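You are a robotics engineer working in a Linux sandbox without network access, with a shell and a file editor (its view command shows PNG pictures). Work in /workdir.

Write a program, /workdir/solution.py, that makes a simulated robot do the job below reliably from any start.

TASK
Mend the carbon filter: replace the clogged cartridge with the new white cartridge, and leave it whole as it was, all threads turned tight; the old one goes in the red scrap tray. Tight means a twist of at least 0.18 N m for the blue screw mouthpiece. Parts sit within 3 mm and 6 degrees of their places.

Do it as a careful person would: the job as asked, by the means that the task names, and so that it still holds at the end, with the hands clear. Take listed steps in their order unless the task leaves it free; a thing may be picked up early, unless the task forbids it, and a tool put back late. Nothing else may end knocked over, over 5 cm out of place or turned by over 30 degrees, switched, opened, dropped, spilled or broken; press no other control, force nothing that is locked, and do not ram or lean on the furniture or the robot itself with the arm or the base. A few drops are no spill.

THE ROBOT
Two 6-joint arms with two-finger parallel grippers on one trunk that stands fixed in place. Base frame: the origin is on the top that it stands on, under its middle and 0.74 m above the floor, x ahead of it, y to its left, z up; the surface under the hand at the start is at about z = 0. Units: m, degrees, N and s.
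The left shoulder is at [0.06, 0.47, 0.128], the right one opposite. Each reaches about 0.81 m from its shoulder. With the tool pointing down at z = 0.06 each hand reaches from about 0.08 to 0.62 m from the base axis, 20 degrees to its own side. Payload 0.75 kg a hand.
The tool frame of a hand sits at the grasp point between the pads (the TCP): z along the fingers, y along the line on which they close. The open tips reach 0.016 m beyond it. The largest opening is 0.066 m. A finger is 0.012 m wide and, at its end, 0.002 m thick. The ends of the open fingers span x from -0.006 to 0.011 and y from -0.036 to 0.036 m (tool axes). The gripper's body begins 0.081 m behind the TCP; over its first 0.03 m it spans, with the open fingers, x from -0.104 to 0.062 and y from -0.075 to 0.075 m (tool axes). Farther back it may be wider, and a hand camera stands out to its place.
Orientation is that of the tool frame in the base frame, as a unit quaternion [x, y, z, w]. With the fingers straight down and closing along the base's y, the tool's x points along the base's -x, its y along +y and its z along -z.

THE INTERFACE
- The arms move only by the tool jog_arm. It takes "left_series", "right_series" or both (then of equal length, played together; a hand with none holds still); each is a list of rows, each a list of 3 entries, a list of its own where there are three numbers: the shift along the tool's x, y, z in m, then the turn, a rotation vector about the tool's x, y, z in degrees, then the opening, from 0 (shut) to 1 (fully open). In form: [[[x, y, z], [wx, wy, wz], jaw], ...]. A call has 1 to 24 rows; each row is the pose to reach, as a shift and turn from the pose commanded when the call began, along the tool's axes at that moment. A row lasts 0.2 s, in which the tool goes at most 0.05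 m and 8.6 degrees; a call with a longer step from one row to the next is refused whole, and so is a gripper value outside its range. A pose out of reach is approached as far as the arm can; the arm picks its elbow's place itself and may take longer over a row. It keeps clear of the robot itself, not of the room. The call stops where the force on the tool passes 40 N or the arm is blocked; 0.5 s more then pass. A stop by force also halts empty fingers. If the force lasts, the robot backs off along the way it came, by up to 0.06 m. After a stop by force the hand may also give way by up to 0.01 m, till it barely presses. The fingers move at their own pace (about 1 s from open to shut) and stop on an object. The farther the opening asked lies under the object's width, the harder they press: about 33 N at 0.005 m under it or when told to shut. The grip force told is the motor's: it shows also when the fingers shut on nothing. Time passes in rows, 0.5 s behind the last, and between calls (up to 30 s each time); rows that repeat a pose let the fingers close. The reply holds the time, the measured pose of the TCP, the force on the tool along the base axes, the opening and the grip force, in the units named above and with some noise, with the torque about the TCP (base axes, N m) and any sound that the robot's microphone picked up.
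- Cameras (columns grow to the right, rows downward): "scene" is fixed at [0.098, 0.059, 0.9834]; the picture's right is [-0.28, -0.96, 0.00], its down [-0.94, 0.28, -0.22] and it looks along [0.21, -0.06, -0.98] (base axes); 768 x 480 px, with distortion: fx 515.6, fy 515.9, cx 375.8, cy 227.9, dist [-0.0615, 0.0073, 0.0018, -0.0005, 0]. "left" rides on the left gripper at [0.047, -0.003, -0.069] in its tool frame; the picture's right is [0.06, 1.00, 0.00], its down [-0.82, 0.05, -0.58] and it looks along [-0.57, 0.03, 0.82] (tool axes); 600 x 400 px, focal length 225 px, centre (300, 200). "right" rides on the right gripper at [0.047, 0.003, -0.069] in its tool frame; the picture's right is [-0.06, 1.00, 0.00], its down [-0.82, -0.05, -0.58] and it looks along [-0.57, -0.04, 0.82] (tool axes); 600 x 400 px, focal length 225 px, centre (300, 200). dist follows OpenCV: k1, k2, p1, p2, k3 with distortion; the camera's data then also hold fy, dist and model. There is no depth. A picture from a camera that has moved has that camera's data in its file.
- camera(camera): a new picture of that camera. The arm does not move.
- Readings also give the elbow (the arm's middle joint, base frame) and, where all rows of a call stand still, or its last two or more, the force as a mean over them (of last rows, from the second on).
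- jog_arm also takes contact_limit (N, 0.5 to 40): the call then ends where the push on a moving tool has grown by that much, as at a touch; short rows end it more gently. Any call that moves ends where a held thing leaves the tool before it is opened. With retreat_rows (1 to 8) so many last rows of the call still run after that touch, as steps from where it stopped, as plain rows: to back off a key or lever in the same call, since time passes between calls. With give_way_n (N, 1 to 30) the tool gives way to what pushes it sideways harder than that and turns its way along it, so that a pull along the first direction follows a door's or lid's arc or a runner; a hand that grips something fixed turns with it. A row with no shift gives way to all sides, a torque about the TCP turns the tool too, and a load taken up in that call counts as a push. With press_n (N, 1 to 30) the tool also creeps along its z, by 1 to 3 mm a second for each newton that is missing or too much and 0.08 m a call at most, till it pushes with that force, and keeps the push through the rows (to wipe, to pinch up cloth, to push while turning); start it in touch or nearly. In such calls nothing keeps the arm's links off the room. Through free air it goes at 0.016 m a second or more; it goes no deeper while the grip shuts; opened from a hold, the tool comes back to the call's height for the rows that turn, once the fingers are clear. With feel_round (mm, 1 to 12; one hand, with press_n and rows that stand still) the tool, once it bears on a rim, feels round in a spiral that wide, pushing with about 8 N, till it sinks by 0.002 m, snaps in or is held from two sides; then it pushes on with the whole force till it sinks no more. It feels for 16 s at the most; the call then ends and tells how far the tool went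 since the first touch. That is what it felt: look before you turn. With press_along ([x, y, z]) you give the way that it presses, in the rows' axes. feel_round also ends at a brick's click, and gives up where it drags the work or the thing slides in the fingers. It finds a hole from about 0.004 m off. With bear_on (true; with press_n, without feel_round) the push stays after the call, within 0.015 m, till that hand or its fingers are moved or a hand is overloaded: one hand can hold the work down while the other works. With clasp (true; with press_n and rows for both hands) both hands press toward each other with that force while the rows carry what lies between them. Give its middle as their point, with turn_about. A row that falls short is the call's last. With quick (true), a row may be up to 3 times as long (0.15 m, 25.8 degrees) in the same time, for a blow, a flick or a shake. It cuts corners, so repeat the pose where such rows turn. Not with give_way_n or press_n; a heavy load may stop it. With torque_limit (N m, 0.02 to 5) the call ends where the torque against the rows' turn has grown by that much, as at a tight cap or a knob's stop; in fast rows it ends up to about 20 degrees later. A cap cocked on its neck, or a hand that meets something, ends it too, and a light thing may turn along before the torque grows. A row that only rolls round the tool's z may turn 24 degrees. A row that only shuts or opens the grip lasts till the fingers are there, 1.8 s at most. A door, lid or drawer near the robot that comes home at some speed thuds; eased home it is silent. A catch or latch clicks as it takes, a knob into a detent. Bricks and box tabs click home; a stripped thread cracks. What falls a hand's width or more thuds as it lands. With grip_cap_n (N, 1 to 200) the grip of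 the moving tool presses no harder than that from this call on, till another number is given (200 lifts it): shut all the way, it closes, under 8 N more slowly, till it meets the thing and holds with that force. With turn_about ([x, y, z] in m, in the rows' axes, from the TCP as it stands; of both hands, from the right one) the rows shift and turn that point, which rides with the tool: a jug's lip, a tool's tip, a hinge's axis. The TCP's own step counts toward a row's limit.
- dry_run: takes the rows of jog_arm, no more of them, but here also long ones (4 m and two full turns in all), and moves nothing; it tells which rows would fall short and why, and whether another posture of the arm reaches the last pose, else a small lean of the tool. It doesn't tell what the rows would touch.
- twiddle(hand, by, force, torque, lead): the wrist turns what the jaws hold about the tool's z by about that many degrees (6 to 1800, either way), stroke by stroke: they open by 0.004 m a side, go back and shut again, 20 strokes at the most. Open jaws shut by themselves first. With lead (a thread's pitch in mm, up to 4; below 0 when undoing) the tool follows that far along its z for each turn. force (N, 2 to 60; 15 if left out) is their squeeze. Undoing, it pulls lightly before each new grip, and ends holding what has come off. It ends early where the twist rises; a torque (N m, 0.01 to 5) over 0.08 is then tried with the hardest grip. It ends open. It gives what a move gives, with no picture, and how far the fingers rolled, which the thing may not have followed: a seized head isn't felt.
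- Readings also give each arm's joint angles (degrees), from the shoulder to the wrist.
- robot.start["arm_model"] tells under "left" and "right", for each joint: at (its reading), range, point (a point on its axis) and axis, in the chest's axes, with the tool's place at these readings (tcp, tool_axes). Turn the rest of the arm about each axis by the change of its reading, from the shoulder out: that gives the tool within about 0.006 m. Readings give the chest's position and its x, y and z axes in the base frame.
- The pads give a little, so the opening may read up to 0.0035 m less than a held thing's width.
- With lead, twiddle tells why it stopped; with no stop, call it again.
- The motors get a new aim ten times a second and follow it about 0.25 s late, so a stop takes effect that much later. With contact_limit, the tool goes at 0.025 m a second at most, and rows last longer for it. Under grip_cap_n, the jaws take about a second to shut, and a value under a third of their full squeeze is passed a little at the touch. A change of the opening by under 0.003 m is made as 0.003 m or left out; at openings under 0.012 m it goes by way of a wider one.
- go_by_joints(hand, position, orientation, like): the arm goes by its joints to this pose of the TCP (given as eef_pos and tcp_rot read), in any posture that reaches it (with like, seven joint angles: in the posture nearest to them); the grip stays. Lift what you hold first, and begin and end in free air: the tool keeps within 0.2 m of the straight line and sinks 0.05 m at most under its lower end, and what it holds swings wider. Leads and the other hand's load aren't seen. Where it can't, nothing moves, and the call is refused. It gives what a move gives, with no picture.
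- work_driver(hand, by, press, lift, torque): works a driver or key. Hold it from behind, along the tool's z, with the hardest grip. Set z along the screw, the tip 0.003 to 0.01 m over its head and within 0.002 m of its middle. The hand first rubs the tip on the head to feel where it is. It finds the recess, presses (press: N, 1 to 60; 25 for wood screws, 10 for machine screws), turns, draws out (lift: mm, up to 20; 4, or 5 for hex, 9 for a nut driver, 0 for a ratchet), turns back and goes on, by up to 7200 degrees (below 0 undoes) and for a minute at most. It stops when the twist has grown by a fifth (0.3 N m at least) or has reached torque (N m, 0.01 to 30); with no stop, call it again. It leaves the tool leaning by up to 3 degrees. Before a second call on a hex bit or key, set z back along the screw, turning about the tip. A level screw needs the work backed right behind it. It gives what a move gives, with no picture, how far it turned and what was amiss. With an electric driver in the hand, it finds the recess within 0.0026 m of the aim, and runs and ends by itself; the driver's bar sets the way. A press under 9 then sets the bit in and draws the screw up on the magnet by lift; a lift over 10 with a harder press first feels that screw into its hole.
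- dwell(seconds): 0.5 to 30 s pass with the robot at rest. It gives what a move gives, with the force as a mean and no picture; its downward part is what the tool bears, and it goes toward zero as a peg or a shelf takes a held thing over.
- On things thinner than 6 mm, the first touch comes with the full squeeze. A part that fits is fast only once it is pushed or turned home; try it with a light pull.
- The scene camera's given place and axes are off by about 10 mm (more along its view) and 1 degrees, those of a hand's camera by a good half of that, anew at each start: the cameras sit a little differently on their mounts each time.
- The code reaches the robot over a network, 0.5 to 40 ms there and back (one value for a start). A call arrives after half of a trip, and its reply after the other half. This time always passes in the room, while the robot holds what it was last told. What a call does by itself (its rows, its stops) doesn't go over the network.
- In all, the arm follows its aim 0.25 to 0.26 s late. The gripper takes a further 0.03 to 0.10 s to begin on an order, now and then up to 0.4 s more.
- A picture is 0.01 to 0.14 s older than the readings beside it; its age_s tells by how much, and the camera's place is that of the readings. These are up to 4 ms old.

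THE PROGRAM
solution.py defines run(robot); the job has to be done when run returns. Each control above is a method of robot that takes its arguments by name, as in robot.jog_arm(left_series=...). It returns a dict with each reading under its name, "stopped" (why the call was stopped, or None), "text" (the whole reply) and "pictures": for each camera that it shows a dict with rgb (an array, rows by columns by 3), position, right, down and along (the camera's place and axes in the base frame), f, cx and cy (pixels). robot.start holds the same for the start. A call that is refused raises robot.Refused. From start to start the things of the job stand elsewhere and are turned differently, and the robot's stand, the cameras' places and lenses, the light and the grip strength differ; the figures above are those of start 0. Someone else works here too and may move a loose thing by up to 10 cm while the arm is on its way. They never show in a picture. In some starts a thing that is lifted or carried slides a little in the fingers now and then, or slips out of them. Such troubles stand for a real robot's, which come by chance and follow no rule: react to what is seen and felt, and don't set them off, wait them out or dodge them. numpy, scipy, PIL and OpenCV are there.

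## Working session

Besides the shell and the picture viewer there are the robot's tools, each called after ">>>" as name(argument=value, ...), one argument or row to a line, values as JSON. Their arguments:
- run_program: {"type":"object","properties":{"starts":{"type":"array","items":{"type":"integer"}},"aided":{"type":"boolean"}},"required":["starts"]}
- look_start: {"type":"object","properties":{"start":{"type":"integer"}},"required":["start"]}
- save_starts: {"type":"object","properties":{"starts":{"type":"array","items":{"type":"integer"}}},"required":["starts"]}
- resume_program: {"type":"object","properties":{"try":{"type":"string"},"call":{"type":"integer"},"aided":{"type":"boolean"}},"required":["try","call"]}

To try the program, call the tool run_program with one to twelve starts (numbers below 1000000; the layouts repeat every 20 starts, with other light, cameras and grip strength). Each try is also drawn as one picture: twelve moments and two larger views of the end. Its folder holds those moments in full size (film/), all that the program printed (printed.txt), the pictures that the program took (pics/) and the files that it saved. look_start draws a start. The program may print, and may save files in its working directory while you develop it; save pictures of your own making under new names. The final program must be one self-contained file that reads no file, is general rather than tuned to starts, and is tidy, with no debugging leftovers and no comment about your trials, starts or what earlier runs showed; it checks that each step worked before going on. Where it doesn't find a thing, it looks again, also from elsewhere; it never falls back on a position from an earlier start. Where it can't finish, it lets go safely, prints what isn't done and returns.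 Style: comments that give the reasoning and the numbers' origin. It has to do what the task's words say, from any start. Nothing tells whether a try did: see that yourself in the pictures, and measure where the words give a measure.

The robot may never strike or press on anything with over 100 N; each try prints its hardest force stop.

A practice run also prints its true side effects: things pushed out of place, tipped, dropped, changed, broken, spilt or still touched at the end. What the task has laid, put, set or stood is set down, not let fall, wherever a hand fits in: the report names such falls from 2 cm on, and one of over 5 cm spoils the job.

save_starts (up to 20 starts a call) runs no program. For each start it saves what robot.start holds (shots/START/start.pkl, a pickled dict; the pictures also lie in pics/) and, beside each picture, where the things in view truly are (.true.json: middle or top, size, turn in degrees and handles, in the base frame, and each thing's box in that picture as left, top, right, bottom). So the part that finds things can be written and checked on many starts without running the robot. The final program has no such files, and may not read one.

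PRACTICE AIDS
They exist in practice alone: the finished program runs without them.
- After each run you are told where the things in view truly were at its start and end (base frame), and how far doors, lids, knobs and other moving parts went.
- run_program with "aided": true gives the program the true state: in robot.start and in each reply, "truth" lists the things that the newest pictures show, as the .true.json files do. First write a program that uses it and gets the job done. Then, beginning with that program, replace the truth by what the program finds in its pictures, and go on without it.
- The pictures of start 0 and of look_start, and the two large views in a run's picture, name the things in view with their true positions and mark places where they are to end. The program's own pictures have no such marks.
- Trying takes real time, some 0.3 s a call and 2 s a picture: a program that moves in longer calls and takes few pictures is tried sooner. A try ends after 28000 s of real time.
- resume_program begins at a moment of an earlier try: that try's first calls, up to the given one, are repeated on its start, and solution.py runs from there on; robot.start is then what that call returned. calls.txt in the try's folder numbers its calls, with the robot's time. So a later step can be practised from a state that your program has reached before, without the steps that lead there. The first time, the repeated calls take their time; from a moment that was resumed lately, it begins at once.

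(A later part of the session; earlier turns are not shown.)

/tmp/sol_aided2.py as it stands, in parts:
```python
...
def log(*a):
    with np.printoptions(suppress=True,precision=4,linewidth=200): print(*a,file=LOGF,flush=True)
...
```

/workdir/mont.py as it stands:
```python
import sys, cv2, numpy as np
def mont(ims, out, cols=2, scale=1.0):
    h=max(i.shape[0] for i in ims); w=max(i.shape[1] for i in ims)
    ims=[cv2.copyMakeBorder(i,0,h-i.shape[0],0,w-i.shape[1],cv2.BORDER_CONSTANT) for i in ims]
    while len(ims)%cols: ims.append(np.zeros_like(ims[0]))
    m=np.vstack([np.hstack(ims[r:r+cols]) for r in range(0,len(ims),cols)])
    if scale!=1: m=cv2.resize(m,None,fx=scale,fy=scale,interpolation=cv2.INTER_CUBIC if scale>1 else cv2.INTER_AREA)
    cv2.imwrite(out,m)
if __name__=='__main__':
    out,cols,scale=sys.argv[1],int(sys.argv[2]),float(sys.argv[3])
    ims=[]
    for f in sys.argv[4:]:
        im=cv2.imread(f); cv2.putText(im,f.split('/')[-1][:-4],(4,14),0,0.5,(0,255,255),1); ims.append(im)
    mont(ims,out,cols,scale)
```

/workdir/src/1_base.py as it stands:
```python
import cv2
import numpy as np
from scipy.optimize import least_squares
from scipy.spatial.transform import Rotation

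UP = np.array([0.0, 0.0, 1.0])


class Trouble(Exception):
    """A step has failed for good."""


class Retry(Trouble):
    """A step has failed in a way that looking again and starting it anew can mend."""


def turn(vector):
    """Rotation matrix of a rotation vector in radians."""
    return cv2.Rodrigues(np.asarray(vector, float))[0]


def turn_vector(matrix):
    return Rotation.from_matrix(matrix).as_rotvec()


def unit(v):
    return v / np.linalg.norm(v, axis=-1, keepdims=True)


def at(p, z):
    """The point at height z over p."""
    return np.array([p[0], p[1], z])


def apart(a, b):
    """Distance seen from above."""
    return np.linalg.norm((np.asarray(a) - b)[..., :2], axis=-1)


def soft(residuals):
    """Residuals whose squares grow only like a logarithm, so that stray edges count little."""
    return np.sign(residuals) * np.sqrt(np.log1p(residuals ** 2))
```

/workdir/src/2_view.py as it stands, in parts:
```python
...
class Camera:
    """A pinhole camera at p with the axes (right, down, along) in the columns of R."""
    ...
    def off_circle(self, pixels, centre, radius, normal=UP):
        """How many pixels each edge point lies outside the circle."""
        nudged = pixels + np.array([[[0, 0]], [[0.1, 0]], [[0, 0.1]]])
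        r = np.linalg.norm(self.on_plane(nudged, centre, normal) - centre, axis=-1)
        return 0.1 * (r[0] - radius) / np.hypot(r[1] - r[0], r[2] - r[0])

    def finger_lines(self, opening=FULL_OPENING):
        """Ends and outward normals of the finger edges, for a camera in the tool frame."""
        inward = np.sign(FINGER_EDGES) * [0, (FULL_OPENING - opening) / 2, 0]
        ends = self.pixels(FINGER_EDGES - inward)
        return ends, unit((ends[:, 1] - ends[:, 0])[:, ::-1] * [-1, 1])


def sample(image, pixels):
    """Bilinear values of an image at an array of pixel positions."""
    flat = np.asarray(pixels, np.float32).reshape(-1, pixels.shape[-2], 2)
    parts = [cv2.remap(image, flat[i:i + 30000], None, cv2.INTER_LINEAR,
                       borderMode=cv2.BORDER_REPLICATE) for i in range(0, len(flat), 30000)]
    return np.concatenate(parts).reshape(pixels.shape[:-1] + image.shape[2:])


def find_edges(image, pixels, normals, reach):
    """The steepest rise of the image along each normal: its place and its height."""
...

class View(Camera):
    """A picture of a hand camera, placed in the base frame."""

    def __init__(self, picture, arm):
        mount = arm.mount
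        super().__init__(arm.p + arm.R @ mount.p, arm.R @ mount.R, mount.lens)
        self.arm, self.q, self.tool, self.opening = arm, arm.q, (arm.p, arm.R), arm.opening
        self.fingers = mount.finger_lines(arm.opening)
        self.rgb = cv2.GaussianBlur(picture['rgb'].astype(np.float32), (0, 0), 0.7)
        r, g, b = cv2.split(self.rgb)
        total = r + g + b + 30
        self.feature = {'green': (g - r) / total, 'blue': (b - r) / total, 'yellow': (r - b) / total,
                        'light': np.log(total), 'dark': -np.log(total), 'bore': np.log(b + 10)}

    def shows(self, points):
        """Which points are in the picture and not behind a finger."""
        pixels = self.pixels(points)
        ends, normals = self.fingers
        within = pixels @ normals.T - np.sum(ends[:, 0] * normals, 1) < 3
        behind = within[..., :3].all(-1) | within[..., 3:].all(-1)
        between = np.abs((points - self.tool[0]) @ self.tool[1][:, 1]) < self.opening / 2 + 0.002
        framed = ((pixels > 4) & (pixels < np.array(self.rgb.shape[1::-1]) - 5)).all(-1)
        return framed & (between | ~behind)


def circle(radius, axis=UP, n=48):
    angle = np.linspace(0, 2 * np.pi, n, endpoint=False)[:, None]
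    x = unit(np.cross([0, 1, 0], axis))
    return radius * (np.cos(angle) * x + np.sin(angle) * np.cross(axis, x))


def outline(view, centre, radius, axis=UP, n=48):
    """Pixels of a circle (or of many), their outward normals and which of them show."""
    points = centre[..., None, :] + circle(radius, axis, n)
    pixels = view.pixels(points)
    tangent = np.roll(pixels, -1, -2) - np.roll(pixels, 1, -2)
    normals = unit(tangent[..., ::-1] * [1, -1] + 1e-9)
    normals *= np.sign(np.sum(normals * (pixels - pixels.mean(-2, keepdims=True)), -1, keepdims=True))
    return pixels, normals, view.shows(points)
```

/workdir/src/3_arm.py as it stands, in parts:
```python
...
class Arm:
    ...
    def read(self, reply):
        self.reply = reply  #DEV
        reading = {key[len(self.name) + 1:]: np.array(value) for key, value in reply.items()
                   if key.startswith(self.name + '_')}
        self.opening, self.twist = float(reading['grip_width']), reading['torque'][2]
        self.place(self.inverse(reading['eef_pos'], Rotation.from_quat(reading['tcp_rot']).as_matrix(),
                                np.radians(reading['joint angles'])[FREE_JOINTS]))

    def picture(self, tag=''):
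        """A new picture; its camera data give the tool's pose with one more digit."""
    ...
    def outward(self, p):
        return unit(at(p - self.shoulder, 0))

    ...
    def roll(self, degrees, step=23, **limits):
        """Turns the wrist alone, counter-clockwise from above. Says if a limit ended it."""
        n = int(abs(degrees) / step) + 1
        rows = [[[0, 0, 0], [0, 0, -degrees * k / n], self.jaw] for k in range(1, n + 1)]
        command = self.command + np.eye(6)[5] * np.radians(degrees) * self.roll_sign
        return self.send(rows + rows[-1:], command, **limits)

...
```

View /workdir/v/m.png

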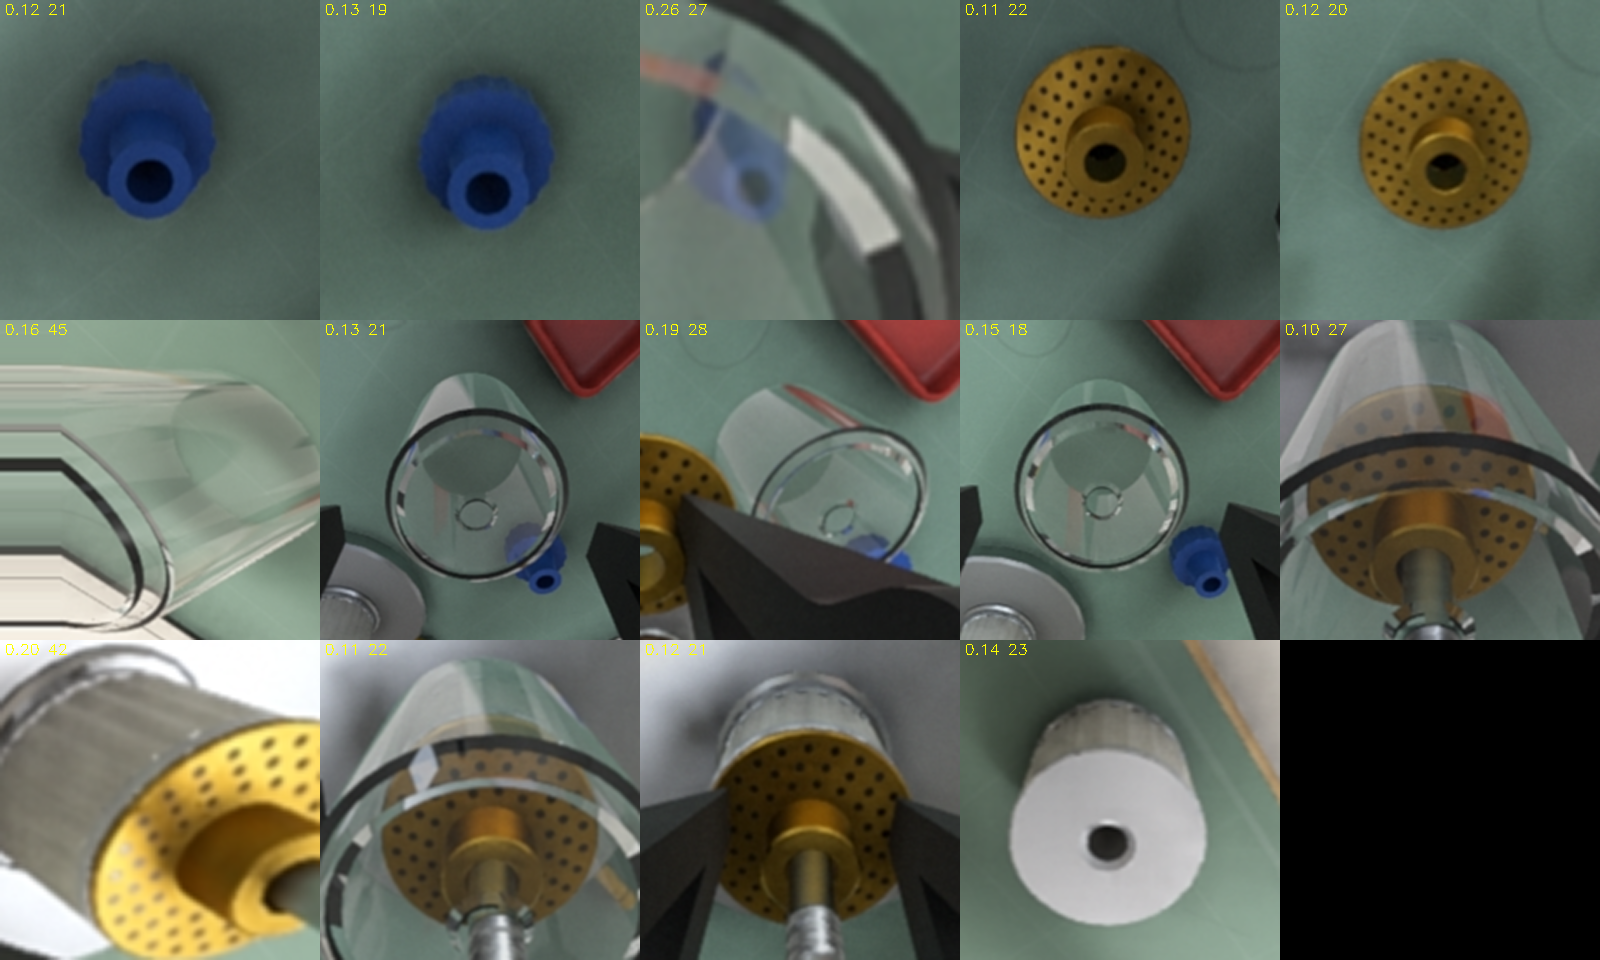

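```bash
cd /workdir && cp src/2_view.py old_2_view.py && cp src/3_arm.py old_3_arm.py && python3 - <<'E'
s=open('src/2_view.py').read()
i=s.index("class View(Camera):")
s=s[:i]+'''class View(Camera):
    """A picture of a hand camera, placed in the base frame."""

    def __init__(self, picture, arm):
        self.arm, self.q, self.opening = arm, arm.q, arm.opening
        self.place()
        self.fingers = arm.mount.finger_lines(arm.opening)
        self.rgb = cv2.GaussianBlur(picture['rgb'].astype(np.float32), (0, 0), 0.7)
        r, g, b = cv2.split(self.rgb)
        total = r + g + b + 30
        # Ratios and logarithms don't depend on the light. Each is scaled so that it rises by
        # about 1 across a clear edge.
        self.feature = {'green': 20 * (g - r) / total, 'blue': 5 * (b - r) / total,
                        'yellow': 5 * (r - b) / total, 'light': 2.5 * np.log(total),
                        'dark': -2.5 * np.log(total),
                        'not pale': 10 * (g - r) / total - 1.5 * np.log(total)}

    def place(self):
        mount = self.arm.mount
        p, R = self.tool = self.arm.true_pose(self.q, self.arm.errors)
        super().__init__(p + R @ mount.p, R @ mount.R, mount.lens)

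    def shows(self, points):
        """Which points are in the picture and not behind a finger."""
        pixels = self.pixels(points)
        ends, normals = self.fingers
        within = pixels @ normals.T - np.sum(ends[:, 0] * normals, 1) < 3
        behind = within[..., :3].all(-1) | within[..., 3:].all(-1)
        between = np.abs((points - self.tool[0]) @ self.tool[1][:, 1]) < self.opening / 2 + 0.002
        framed = ((pixels > 4) & (pixels < np.array(self.rgb.shape[1::-1]) - 5)).all(-1)
        return framed & (between | ~behind)

    def outline(self, ring, base, axis, n):
        """Pixels of a ring of a part at base (or at many), their outward normals, and which show."""
        angle = np.linspace(0, 2 * np.pi, n, endpoint=False)[:, None]
        x = unit(np.cross([0.01, 1, 0], axis))
        spokes = np.cos(angle) * x + np.sin(angle) * np.cross(axis, x)
        points = (base + ring.z * axis)[..., None, :] + ring.radius * spokes
        pixels = self.pixels(points)
        tangent = np.roll(pixels, -1, -2) - np.roll(pixels, 1, -2)
        normals = unit(tangent[..., ::-1] * [1, -1] + 1e-9)
        normals *= np.sign(np.sum(normals * (pixels - pixels.mean(-2, keepdims=True)), -1, keepdims=True))
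        facing = np.sum((self.p - points) * spokes, -1)
        return pixels, normals, self.shows(points) & (facing * ring.side >= 0)

    def search(self, part, bases, axis=UP):
        """The one of many places at which the part's rings meet the clearest edges."""
        total, count = 0, 0
        for ring in part.rings:
            pixels, normals, shown = self.outline(ring, bases, axis, 24)
            image = self.feature[ring.feature]
            rise = sample(image, pixels + 1.5 * normals) - sample(image, pixels - 1.5 * normals)
            total, count = total + np.sum(np.clip(rise, -0.3, 1) * shown, -1), count + shown.sum(-1)
        # The added count keeps a place of which little shows from winning.
        return bases[np.argmax(total / (count + 8))]

    def edges(self, ring, base, axis, reach):
        """The edge points found along a ring, and how many were looked for."""
        pixels, normals, shown = self.outline(ring, base, axis, 72 if ring.radius > 0.01 else 36)
        found, rise = find_edges(self.feature[ring.feature], pixels, normals, reach)
        return found[shown & (rise > 0.3)], shown.sum()

    def fit(self, part, base, axis=UP, height=0.001, tilt=0.01):
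        """The pose near the given one that fits the edges best.

        height (m) and tilt (degrees) tell how far these may be off."""
        scale = np.r_[0.01, 0.01, height, np.radians([tilt, tilt])]

        def pose(x):
            return base + (x * scale)[:3], turn(np.r_[(x * scale)[3:], 0]) @ axis

        def misfits(x):
            p, a = pose(x)
            return [self.off_circle(points, p + ring.z * a, ring.radius, a)
                    for ring, (points, _) in zip(part.rings, found)]

        x = np.zeros(5)
        for reach in (4, 3, 2):
            found = [self.edges(ring, *pose(x), reach) for ring in part.rings]
            x = least_squares(lambda x: np.r_[x, 0.7 * soft(np.concatenate(misfits(x)) / 0.6)], x,
                              max_nfev=10).x
        inliers = [points[np.abs(off) < 1.2] for (points, _), off in zip(found, misfits(x))]
        looked_for = max(30, sum(n for _, n in found))
        return Sighting(*pose(x), sum(map(len, inliers)) / looked_for, inliers)


'''
open('src/2_view.py','w').write(s)
b=open('src/1_base.py').read()
b=b.replace("import cv2\n","from collections import namedtuple\n\nimport cv2\n",1)
open('src/1_base.py','w').write(b)
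open('src/1_kit.py','w').write('''# ---------------------------------------------------------------- the kit

# A circle on a part, z above its bottom, across which a feature of the picture rises outward.
# Of a wall's lower rim only the near side is an outline, of its upper rim only the far side.
Ring = namedtuple('Ring', 'z radius feature side')
NEAR, FAR, ROUND = 1, -1, 0
# Where a part was seen: the middle of its bottom, its axis, the share of its rings that was
# found, and the edge points on each.
Sighting = namedtuple('Sighting', 'base axis quality edges')


class Part:
    def __init__(self, name, rings, height, width, seat=0, grasp=0):
        self.name, self.rings = name, [Ring(*ring) for ring in rings]
        self.height, self.width, self.seat, self.grasp = height, width, seat, grasp


FOOT = Part('steel filter foot', [(0.0145, 0.0546, 'green', ROUND)], 0.016, 0.11)
MOUTHPIECE = Part('blue screw mouthpiece', [(0, 0.0155, 'yellow', NEAR), (0.012, 0.0155, 'yellow', FAR), (0.036, 0.0075, 'yellow', FAR), (0.036, 0.0045, 'light', ROUND)], 0.036, 0.03, 0.1105, 0.0195)
DOME = Part('glass filter dome', [(0.075, 0.028, 'light', ROUND), (0.076, 0.026, 'dark', ROUND)], 0.076, 0.0565, 0.027, 0.058)
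SCREEN = Part('brass filter screen', [(0, 0.021, 'blue', NEAR), (0.002, 0.021, 'blue', FAR), (0.015, 0.0045, 'light', ROUND)], 0.015, 0.016, 0.071, 0.0195)
CLOGGED = Part('clogged cartridge', [(0, 0.021, 'blue', NEAR), (0.04, 0.021, 'blue', FAR), (0.04, 0.0045, 'light', ROUND)], 0.04, 0.041, 0.031, 0.03)
WHITE = Part('white cartridge', [(0, 0.021, 'not pale', NEAR), (0.04, 0.021, 'not pale', FAR), (0.04, 0.0045, 'light', ROUND)], 0.04, 0.041, 0.031, 0.03)


''')
E
cat > h.py <<'E'
import pickle,glob,numpy as np,cv2,sys
from mont import mont
np.set_printoptions(suppress=True,precision=2,linewidth=200)
for f in ['1_base','1_kit','2_view']: exec(open(f'/workdir/src/{f}.py').read())
class FA:
    def __init__(s,p): s.mount=Camera(*p['mount']); s.q=p['q']; s.opening=p['width']; s.errors=None; s.P=(p['tcp'],p['tR'])
    def true_pose(s,q,e): return s.P
def V(p): return View(p['pic'],FA(p))
def load(pat):
    for f in sorted(glob.glob(f'/workdir/runs/{pat}/pics.pkl')): yield f.split('/')[-2],pickle.load(open(f,'rb'))
def draw(v,part,s,half=None,size=300,txt=''):
    m=v.pixels(s.base+s.axis*part.height/2); d=np.linalg.norm(s.base+s.axis*part.height/2-v.p)
    h=int((half or max(.03,.6*max(part.width,part.height)))/d*260); k=size/(2*h)
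    im=cv2.resize(cv2.getRectSubPix(np.clip(v.rgb*1.3,0,255).astype(np.uint8)[...,::-1].copy(),(2*h,2*h),tuple(map(float,m))),(size,size),interpolation=cv2.INTER_CUBIC)
    T=lambda e:tuple(((e-m)*k+size/2-.5).round().astype(int))
    for ring,E in zip(part.rings,s.edges):
        uv,nn,ok=v.outline(ring,s.base,s.axis,72)
        for e in uv[ok]: cv2.circle(im,T(e),0,(0,255,255),-1)
        for e in E: cv2.circle(im,T(e),1,(0,0,255),-1)
    cv2.putText(im,txt+' %.2f'%s.quality,(3,12),0,.42,(255,255,255)); return im
def grid(c,r,step,z=(0,)):
    g=np.arange(-r,r+1e-9,step); return np.array([[x,y,h] for x in g for y in g for h in z])+c
PARTS={p.name:p for p in (MOUTHPIECE,DOME,SCREEN,CLOGGED,WHITE)}
E
cat > t7.py <<'E'
from h import *
data={n:[] for n in PARTS}; ims=[]
for run,P in list(load('019_start2[3468]'))+list(load('019_start3*'))+list(load('016_start[36]')):
    for p in P:
        n,_,tag=p['tag'].rpartition(' ')
        if n in PARTS and tag in('hover','around','parked','set') and n in p['truth']:
            t=p['truth'][n]
            if t['tilt']>1 or t['foot_top_z'][0]>.016: continue
            v=V(p); part=PARTS[n]; z=.011 if t['foot_top_z'][0]<.013 else .015
            s=v.fit(part,v.search(part,grid(at(p['tcp'],z),.012,.001)),height=.002)
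            if s.quality>.4: data[n].append((v,s,z,tag))
for n,D in data.items():
    part=PARTS[n]; print(n,len(D),'q',np.percentile([d[1].quality for d in D],[0,10,50]),'dz',[np.median([(d[1].base[2]-d[2])*1000 for d in D if d[3] in T]).round(1) for T in (('hover','parked'),('around','set'))])
    ims+=[draw(d[0],part,d[1],txt=d[3]) for d in D[::max(1,len(D)//5)][:5]]
    # joint fit of ring sizes
    D=D[::max(1,len(D)//14)]; k=len(part.rings); r0=np.array([[r.z,r.radius] for r in part.rings])
    def res(x):
        R=r0+x[:2*k].reshape(k,2)/1000; out=[x[:2*k]/np.tile([1.5,1.],k)]
        for (v,s,z,_),y in zip(D,x[2*k:].reshape(-1,3)):
            b=s.base+y/1000; out.append([(b[2]-z)*1000/1.])
            out+=[soft(v.off_circle(E,b+UP*zr[0],zr[1])/.6)*.5 for E,zr in zip(s.edges,R)]
        return np.concatenate(out)
    x=least_squares(res,np.zeros(2*k+3*len(D)),max_nfev=15).x; print((r0*1000+x[:2*k].reshape(k,2)).round(2).tolist())
mont(ims,'v/m.png',5)
E
time python3 t7.py
```

```text
blue screw mouthpiece 28 q [0.46 0.5  0.62] dz [np.float64(2.7), np.float64(1.5)]
[[0.73, 15.79], [11.84, 16.16], [36.25, 8.35], [36.44, 4.63]]
glass filter dome 16 q [0.42 0.44 0.51] dz [np.float64(-1.8), np.float64(-0.5)]
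[[75.85, 27.08], [76.17, 25.59]]
brass filter screen 32 q [0.94 0.94 1.  ] dz [np.float64(1.2), np.float64(1.0)]
[[0.39, 21.16], [2.13, 21.31], [15.26, 4.42]]
clogged cartridge 16 q [0.66 0.7  0.77] dz [np.float64(-1.2), np.float64(-0.8)]
[[0.48, 20.57], [40.16, 20.85], [39.32, 4.33]]
white cartridge 32 q [0.5  0.71 0.81] dz [np.float64(1.0), np.float64(0.1)]
[[0.9, 21.32], [39.85, 21.26], [38.86, 4.34]]
real	0m11.798s
user	0m14.988s
sys	0m1.503s
```

View /workdir/v/m.png

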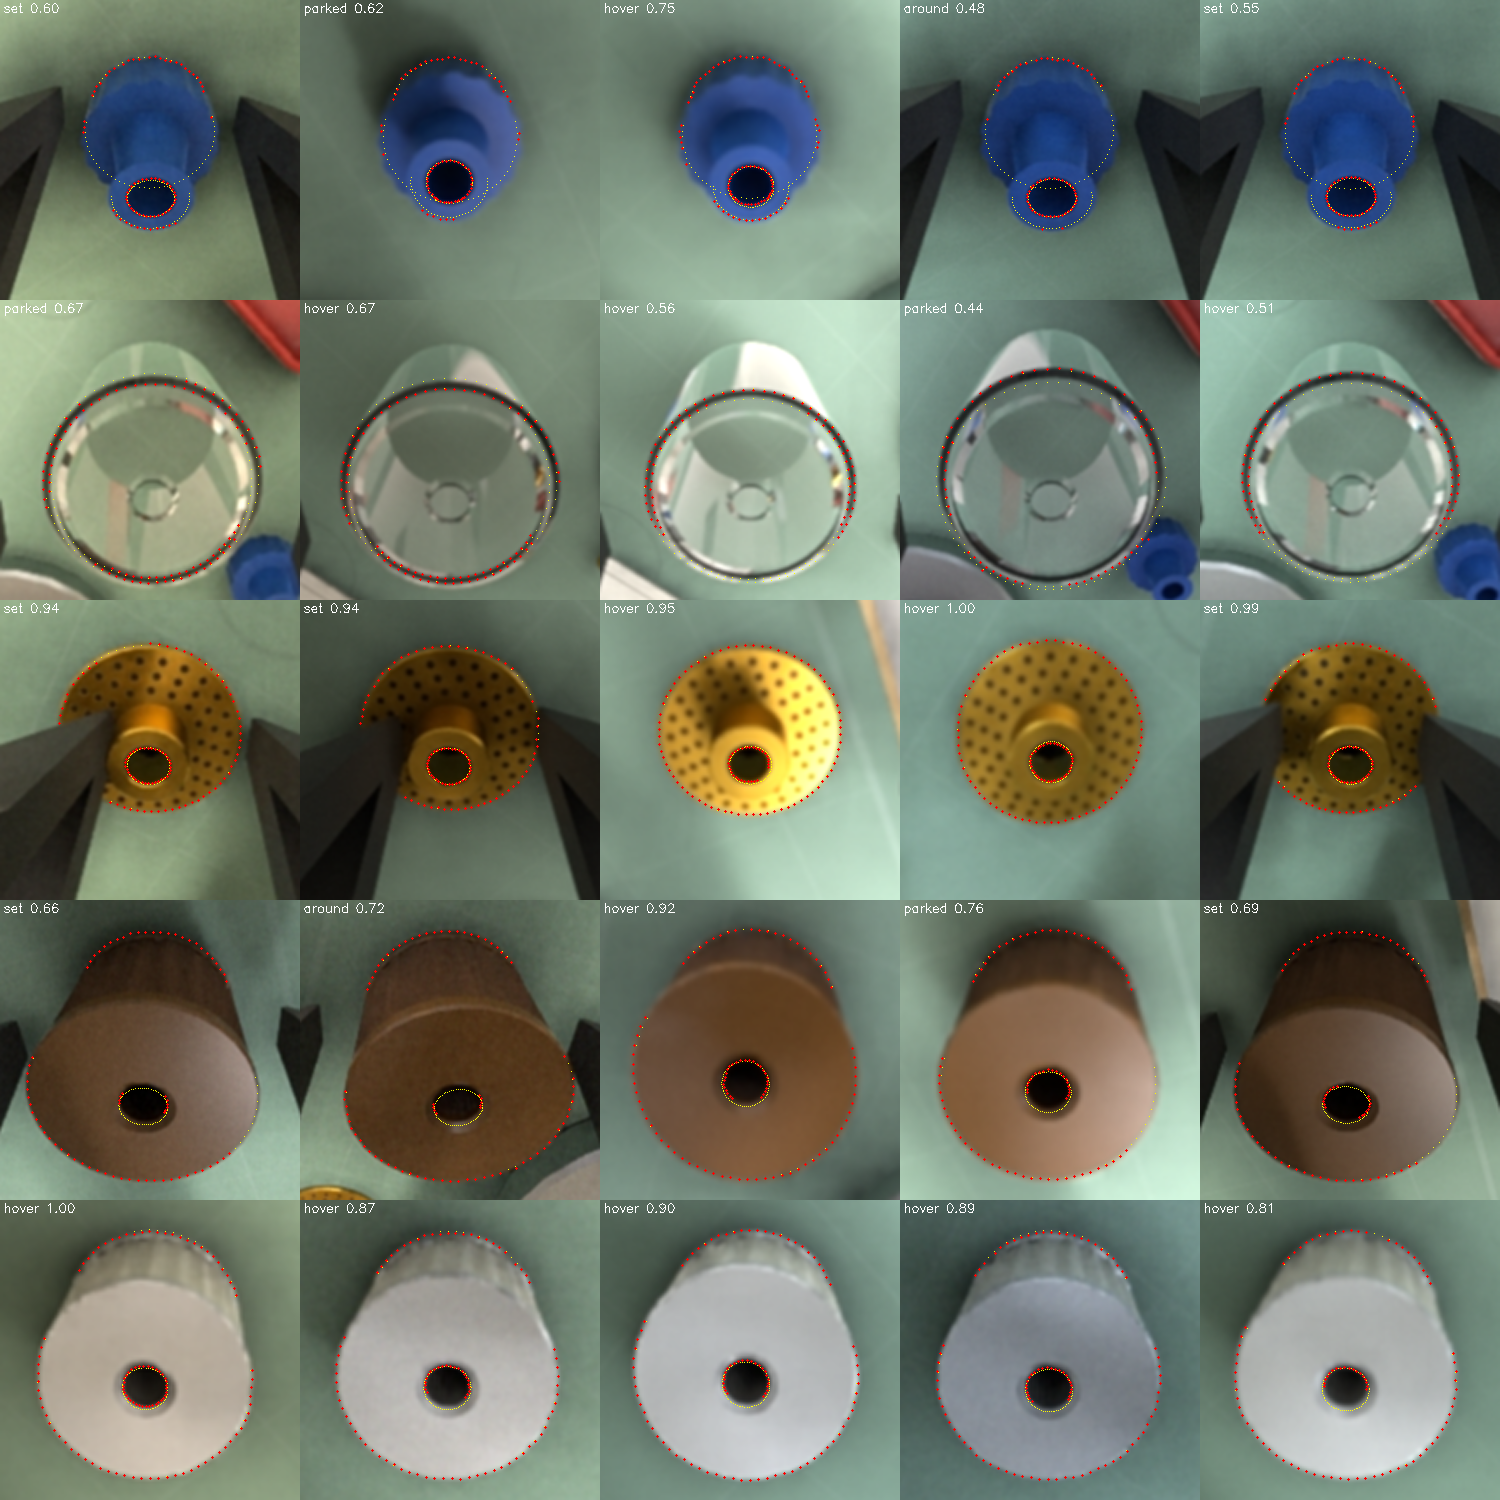

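```bash
cd /workdir && cat > t7.py <<'E'
from h import *
MOUTHPIECE.rings=[Ring(*r) for r in [(0, 0.0157, 'yellow', NEAR), (0.016, 0.0157, 'yellow', FAR), (0.036, 0.0083, 'yellow', FAR), (0.036, 0.0046, 'light', ROUND)]]
DOME.rings=[Ring(*r) for r in [(0.076, 0.0272, 'light', ROUND), (0.076, 0.0256, 'dark', ROUND)]]
for X,f in((WHITE,'not pale'),(CLOGGED,'blue')): X.rings=[Ring(*r) for r in [(0, 0.0212, f, NEAR), (0.04, 0.0212, f, FAR), (0.039, 0.0045, 'light', ROUND)]]
views={n:[] for n in PARTS}
for run,P in list(load('019_start2[3468]'))+list(load('019_start3*'))+list(load('016_start[36]')):
    for p in P:
        n,_,tag=p['tag'].rpartition(' ')
        if n in PARTS and tag in('hover','around','parked','set') and n in p['truth']:
            t=p['truth'][n]
            if t['tilt']>1 or t['foot_top_z'][0]>.016: continue
            views[n].append((V(p),p['tcp'],.011 if t['foot_top_z'][0]<.013 else .015,tag))
ims=[]
for n,W in views.items():
  part=PARTS[n]
  for it in range(3):
    D=[(v,v.fit(part,v.search(part,grid(at(c,z),.012,.001,(-.002,0,.002))),height=.002),z,tag) for v,c,z,tag in W]
    print(n,len(D),'q',np.percentile([d[1].quality for d in D],[0,10,50]),'dz',[np.percentile([(d[1].base[2]-d[2])*1000 for d in D if d[3] in T],[10,50,90]).round(1) for T in (('hover','parked'),('around','set'))])
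    if it==2: ims+=[draw(d[0],part,d[1],txt=d[3]) for d in D[::max(1,len(D)//5)][:5]]; break
    D=[d for d in D if d[1].quality>.4]; D=D[it::max(1,len(D)//14)]; k=len(part.rings); r0=np.array([[r.z,r.radius] for r in part.rings])
    def res(x):
        R=r0+x[:2*k].reshape(k,2)/1000; out=[x[:2*k]/np.tile([1.,1.],k)]
        for (v,s,z,_),y in zip(D,x[2*k:].reshape(-1,3)):
            b=s.base+y/1000; out.append([(b[2]-z)*1000/1.])
            out+=[soft(v.off_circle(E,b+UP*zr[0],zr[1])/.6)*.5 for E,zr in zip(s.edges,R)]
        return np.concatenate(out)
    x=least_squares(res,np.zeros(2*k+3*len(D)),max_nfev=15).x; R=r0+x[:2*k].reshape(k,2)/1000; print('   ',(R*1000).round(2).tolist())
    part.rings=[r._replace(z=a,radius=b) for r,(a,b) in zip(part.rings,R)]
mont(ims[:10]+ims[20:],'v/m.png',5)
E
time python3 t7.py
```

```text
blue screw mouthpiece 28 q [0.73 0.77 0.85] dz [array([0.3, 0.9, 1.6]), array([0.3, 0.7, 1.1])]
    [[0.41, 15.82], [15.86, 16.01], [36.06, 8.39], [36.24, 4.64]]
blue screw mouthpiece 28 q [0.76 0.8  0.84] dz [array([-0.9, -0.1,  0.7]), array([-0.2,  0.2,  0.6])]
    [[0.69, 15.8], [15.97, 16.03], [36.19, 8.39], [36.4, 4.61]]
blue screw mouthpiece 28 q [0.77 0.81 0.85] dz [array([-0.8, -0.1,  0.6]), array([-0.2,  0.2,  0.6])]
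glass filter dome 30 q [0.37 0.57 0.67] dz [array([-3.5, -3. , -2.1]), array([-3.2, -2.7, -2. ])]
    [[75.02, 26.61], [74.78, 25.16]]
glass filter dome 30 q [0.35 0.59 0.69] dz [array([-0.2,  0.1,  1.1]), array([-1. , -0.5,  0.1])]
    [[74.78, 26.67], [74.5, 25.22]]
glass filter dome 30 q [0.33 0.59 0.69] dz [array([-0.2,  0.1,  1.1]), array([-1.5, -0.5,  0.3])]
brass filter screen 33 q [0.   0.94 1.  ] dz [array([0.4, 1.3, 2.7]), array([0.1, 1. , 1.8])]
    [[0.23, 21.18], [2.0, 21.34], [15.15, 4.43]]
brass filter screen 33 q [0.   0.94 1.  ] dz [array([-1.1,  0.1,  2. ]), array([-0.8,  0. ,  1.1])]
    [[0.33, 21.17], [2.07, 21.34], [15.22, 4.42]]
brass filter screen 33 q [0.   0.94 1.  ] dz [array([-1.2, -0. ,  2. ]), array([-0.9, -0. ,  1.1])]
clogged cartridge 32 q [0.32 0.33 0.62] dz [array([-3.4, -2. , -0.8]), array([-1.7, -0.8,  0.5])]
    [[0.25, 20.62], [39.95, 20.9], [38.98, 4.36]]
clogged cartridge 32 q [0.32 0.33 0.62] dz [array([-0.8, -0.2,  0.9]), array([-0.4,  0.7,  1.9])]
    [[0.4, 20.57], [40.08, 20.87], [39.12, 4.34]]
clogged cartridge 32 q [0.32 0.33 0.62] dz [array([-0.8, -0. ,  1. ]), array([-0.5,  0.7,  1.9])]
white cartridge 33 q [0.   0.96 1.  ] dz [array([-1.2, -0.1,  0.8]), array([-0.9, -0.3,  0.3])]
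    [[0.69, 21.35], [39.67, 21.31], [38.5, 4.35]]
white cartridge 33 q [0.   0.95 1.  ] dz [array([-0.9,  0.2,  1. ]), array([-0.7, -0.1,  0.5])]
    [[1.16, 21.46], [39.63, 21.24], [38.32, 4.45]]
white cartridge 33 q [0.   0.98 1.  ] dz [array([-0.8,  0.3,  1.1]), array([-0.6,  0. ,  0.6])]
real	0m36.104s
user	0m43.355s
sys	0m1.506s
```

View /workdir/v/m.png

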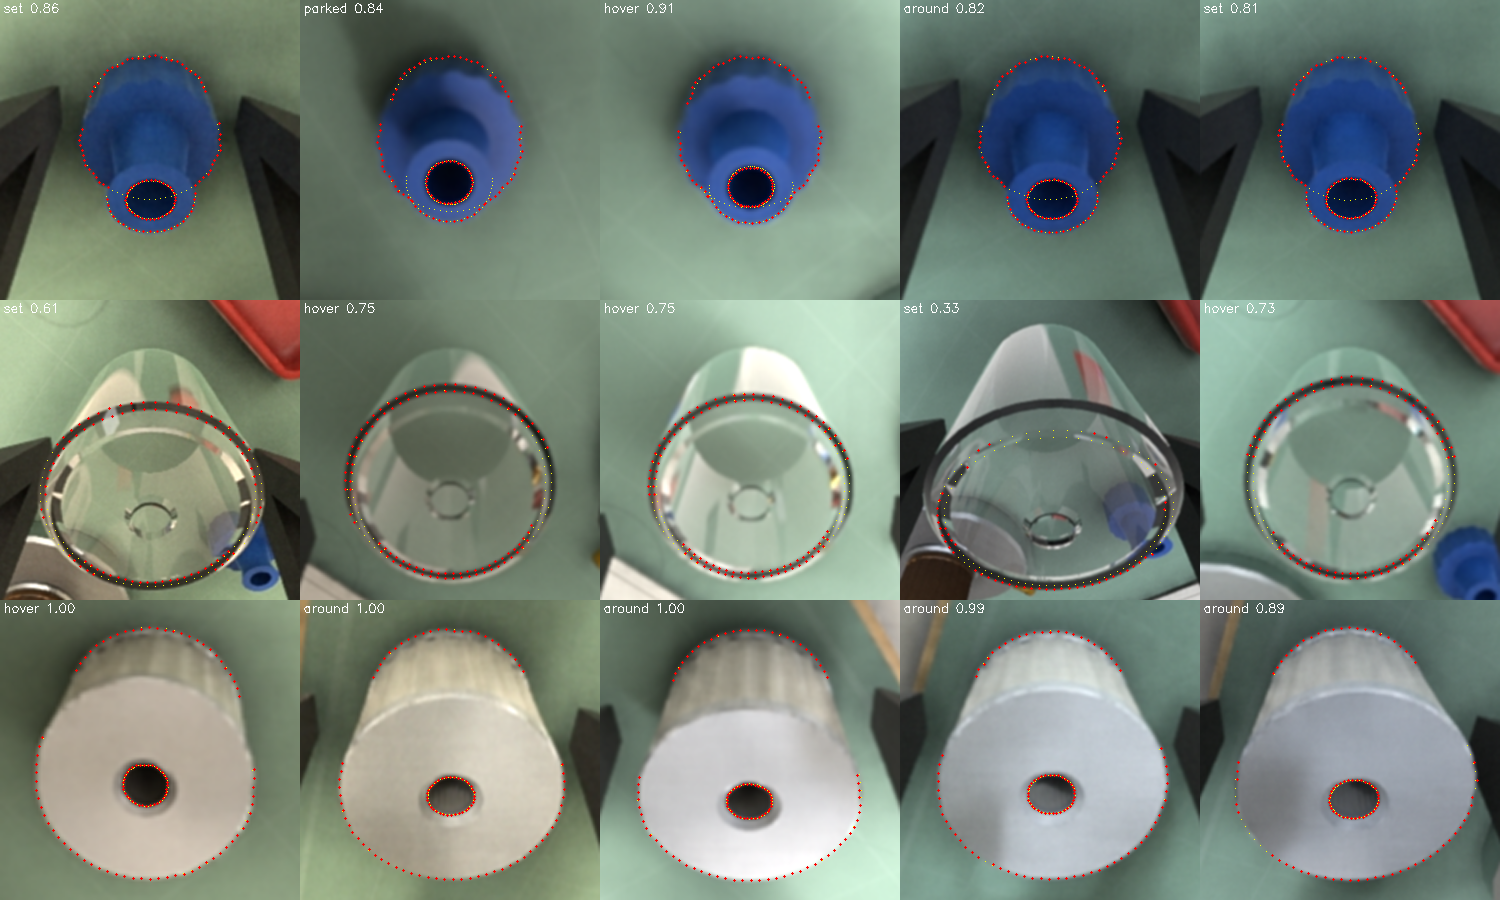

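```bash
cd /workdir && cat > t8.py <<'E'
from h import *
ims=[]
for run,P in list(load('019_start2[68]'))+list(load('019_start3*')):
    for tag in('aim','hover'):
        p=[p for p in P if p['tag']=='glass filter dome '+tag][-1]; v=V(p)
        c=p['tcp']+UP*(.018 if tag=='aim' else -.035); m=v.pixels(c); h=115 if tag=='aim' else 70
        ims.append(cv2.resize(cv2.getRectSubPix(np.clip(p['pic']['rgb'][...,::-1]*1.3,0,255).astype(np.uint8),(2*h,2*h),tuple(map(float,m))),(420,420),interpolation=cv2.INTER_CUBIC))
mont(ims[::2]+ims[1::2],'v/m.png',4)
E
python3 t8.py
```

```text
(no output)
```

View /workdir/v/m.png

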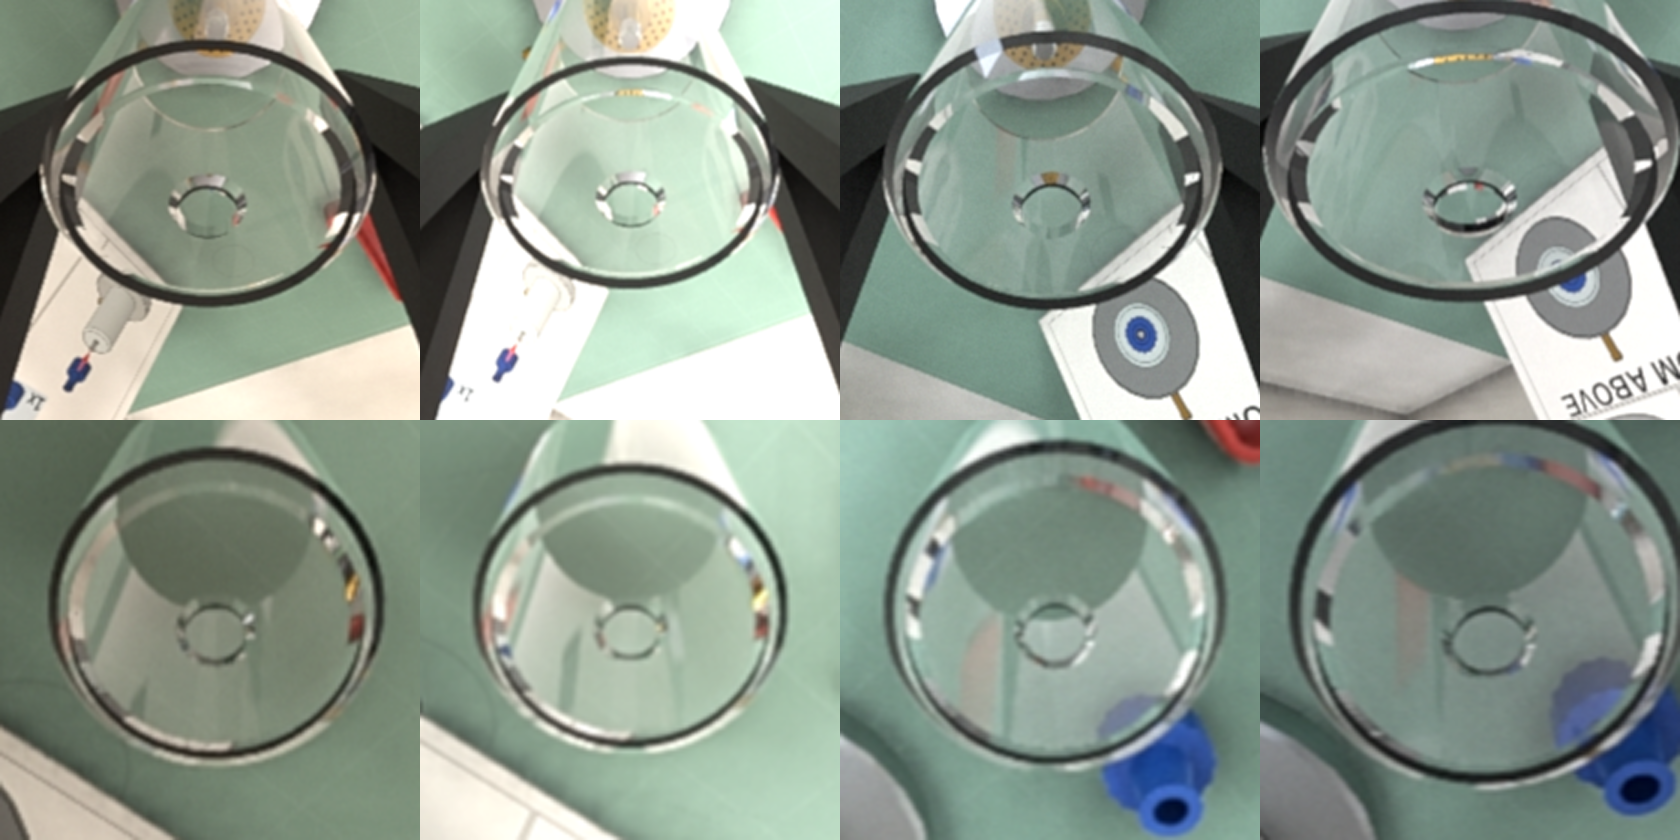

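```bash
cd /workdir && cat > t9.py <<'E'
from h import *
part=DOME
DOME.rings=[Ring(*r) for r in [(0.074, 0.0276, 'light', NEAR), (0.075, 0.0262, 'dark', NEAR),(0.0755, 0.0262, 'light', FAR), (0.076, 0.0248, 'dark', FAR)]]
W=[]
for run,P in list(load('019_start2[3468]'))+list(load('019_start3*'))+list(load('016_start[36]')):
    for p in P:
        n,_,tag=p['tag'].rpartition(' ')
        if n==DOME.name and tag in('hover','around','parked','set','on','done') and n in p['truth']:
            t=p['truth'][n]
            if t['tilt']>0: continue
            v=V(p); f=None
            if t['foot_top_z'][0]>.02:
                f=v.fit(FOOT,v.search(FOOT,grid(at(p['tcp'],.011),.008,.001)))
                if f.quality<.5: print('foot',f.quality); continue
                f=f.base
            W.append((v,p['tcp'],.011 if f is None else .027,tag,f))
for it in range(4):
    D=[(v,v.fit(part,v.search(part,grid(at(c,z),.008,.001,(-.002,0,.002))),height=.002),z,tag,f) for v,c,z,tag,f in W]
    print(len(D),'q',np.percentile([d[1].quality for d in D],[0,10,50]),'dz',[np.percentile([(d[1].base[2]-d[2])*1000 for d in D if d[3] in T],[10,50,90]).round(1) for T in (('hover','parked','done'),('around','set','on'))])
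    for T in (('hover','done'),('around','on')):
        e=np.array([d[0].tool[1].T@at(d[1].base-d[4],0) for d in D if d[4] is not None and d[3] in T])*1000; print('  vs foot',T,e.mean(0),e.std(0))
    if it==3: ims=[draw(d[0],part,d[1],txt=d[3],size=400) for d in sorted(D,key=lambda d:d[1].quality)[::len(D)//8][:8]]; break
    D=[d for d in D if d[1].quality>.45]; D=D[it%2::2]; k=len(part.rings); r0=np.array([[r.z,r.radius] for r in part.rings])
    def res(x):
        R=r0+x[:2*k].reshape(k,2)/1000; out=[x[:2*k]/np.tile([1.,1.],k)]
        for (v,s,z,_,f),y in zip(D,x[2*k:].reshape(-1,3)):
            b=s.base+y/1000; out.append([(b[2]-z)*1000/1.])
            if f is not None: out.append((b-f)[:2]/.0004)
            out+=[soft(v.off_circle(E,b+UP*zr[0],zr[1])/.6)*.4 for E,zr in zip(s.edges,R)]
        return np.concatenate(out)
    x=least_squares(res,np.zeros(2*k+3*len(D)),max_nfev=12).x; R=r0+x[:2*k].reshape(k,2)/1000; print('   ',(R*1000).round(2).tolist())
    part.rings=[r._replace(z=a,radius=b) for r,(a,b) in zip(part.rings,R)]
mont(ims,'v/m.png',4)
E
time python3 t9.py
```

```text
foot 0.39705882352941174
foot 0.4626865671641791
foot 0.46875
foot 0.4716981132075472
foot 0.46296296296296297
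foot 0.328125
foot 0.48484848484848486
51 q [0.41 0.57 0.63] dz [array([-3.4, -2.7, -1.5]), array([-3.2, -2.4, -2.2])]
  vs foot ('hover', 'done') [ 0.58 -0.29 -0.01] [0.5  0.79 0.03]
  vs foot ('around', 'on') [ 0.68 -0.27 -0.  ] [0.79 0.45 0.01]
    [[72.87, 28.01], [72.97, 26.54], [75.59, 24.83], [74.04, 24.21]]
51 q [0.69 0.75 0.83] dz [array([-0.8, -0.3,  0.2]), array([-0.8, -0.1,  0.3])]
  vs foot ('hover', 'done') [ 0.16 -0.17 -0.  ] [0.45 0.32 0.01]
  vs foot ('around', 'on') [ 0.47 -0.26 -0.  ] [0.8  0.44 0.  ]
    [[72.28, 28.04], [72.23, 26.57], [75.98, 24.43], [73.63, 24.29]]
51 q [0.69 0.79 0.89] dz [array([-0.6, -0. ,  0.5]), array([-0.7,  0. ,  0.5])]
  vs foot ('hover', 'done') [ 0.08 -0.18 -0.  ] [0.45 0.32 0.01]
  vs foot ('around', 'on') [ 0.29 -0.26 -0.  ] [0.79 0.42 0.  ]
    [[71.82, 28.18], [71.66, 26.69], [75.83, 24.38], [73.33, 24.34]]
51 q [0.71 0.8  0.89] dz [array([-0.7, -0.2,  0.3]), array([-0.6,  0.1,  0.6])]
  vs foot ('hover', 'done') [-0.13 -0.17  0.  ] [0.46 0.32 0.01]
  vs foot ('around', 'on') [ 0.03 -0.26 -0.  ] [0.79 0.4  0.  ]
real	0m20.268s
user	0m23.031s
sys	0m0.638s
```

View /workdir/v/m.png

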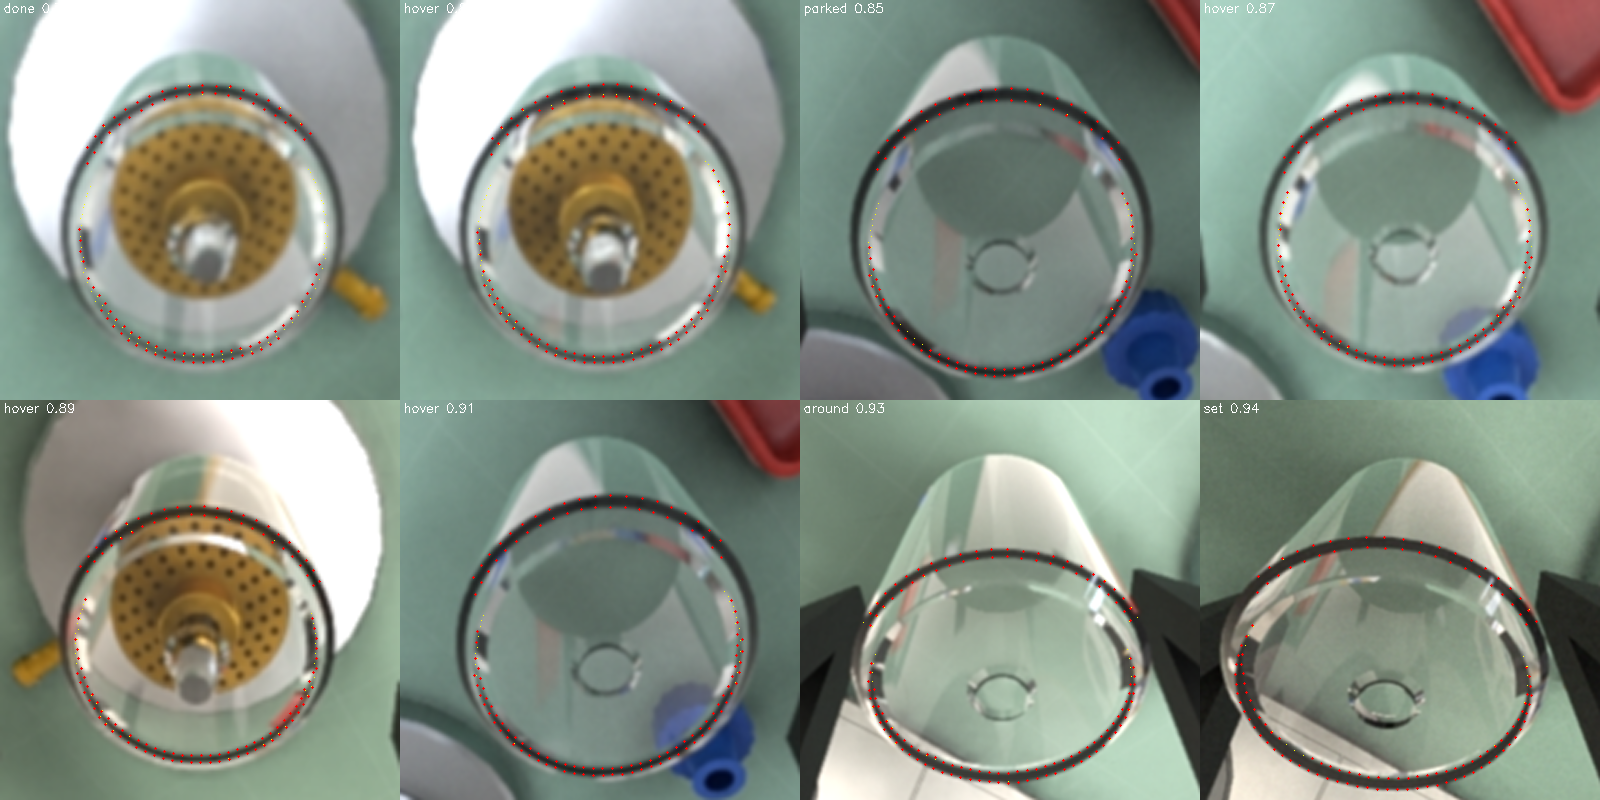

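```bash
cd /workdir && cat > t10.py <<'E'
from h import *
rows=[]
for run,P in list(load('019_start2[3468]'))+list(load('019_start3*')):
    for i,p in enumerate(P):
        if p['tag']=='glass filter dome hover' and p['truth'][DOME.name]['foot_top_z'][0]>.02:
            v=V(p); f=v.fit(FOOT,v.search(FOOT,grid(at(p['tcp'],.011),.008,.001))).base
            for w in (v,V(P[i+1])):
                u=unit(at(w.p-f,0)); a=np.linspace(-np.pi,np.pi,360)[None,:,None]; r=np.linspace(.032,.020,120)[:,None,None]
                pts=at(f,.027+.074)+r*(np.cos(a)*u+np.sin(a)*np.cross(UP,u))
                im=np.clip(sample(w.rgb,w.pixels(pts))*1.4,0,255).astype(np.uint8)[...,::-1].copy()
                for k in range(0,120,20): im[k,::6]=(0,0,255)
                rows.append(im)
mont(rows,'v/m.png',4)
E
python3 t10.py
```

```text
(no output)
```

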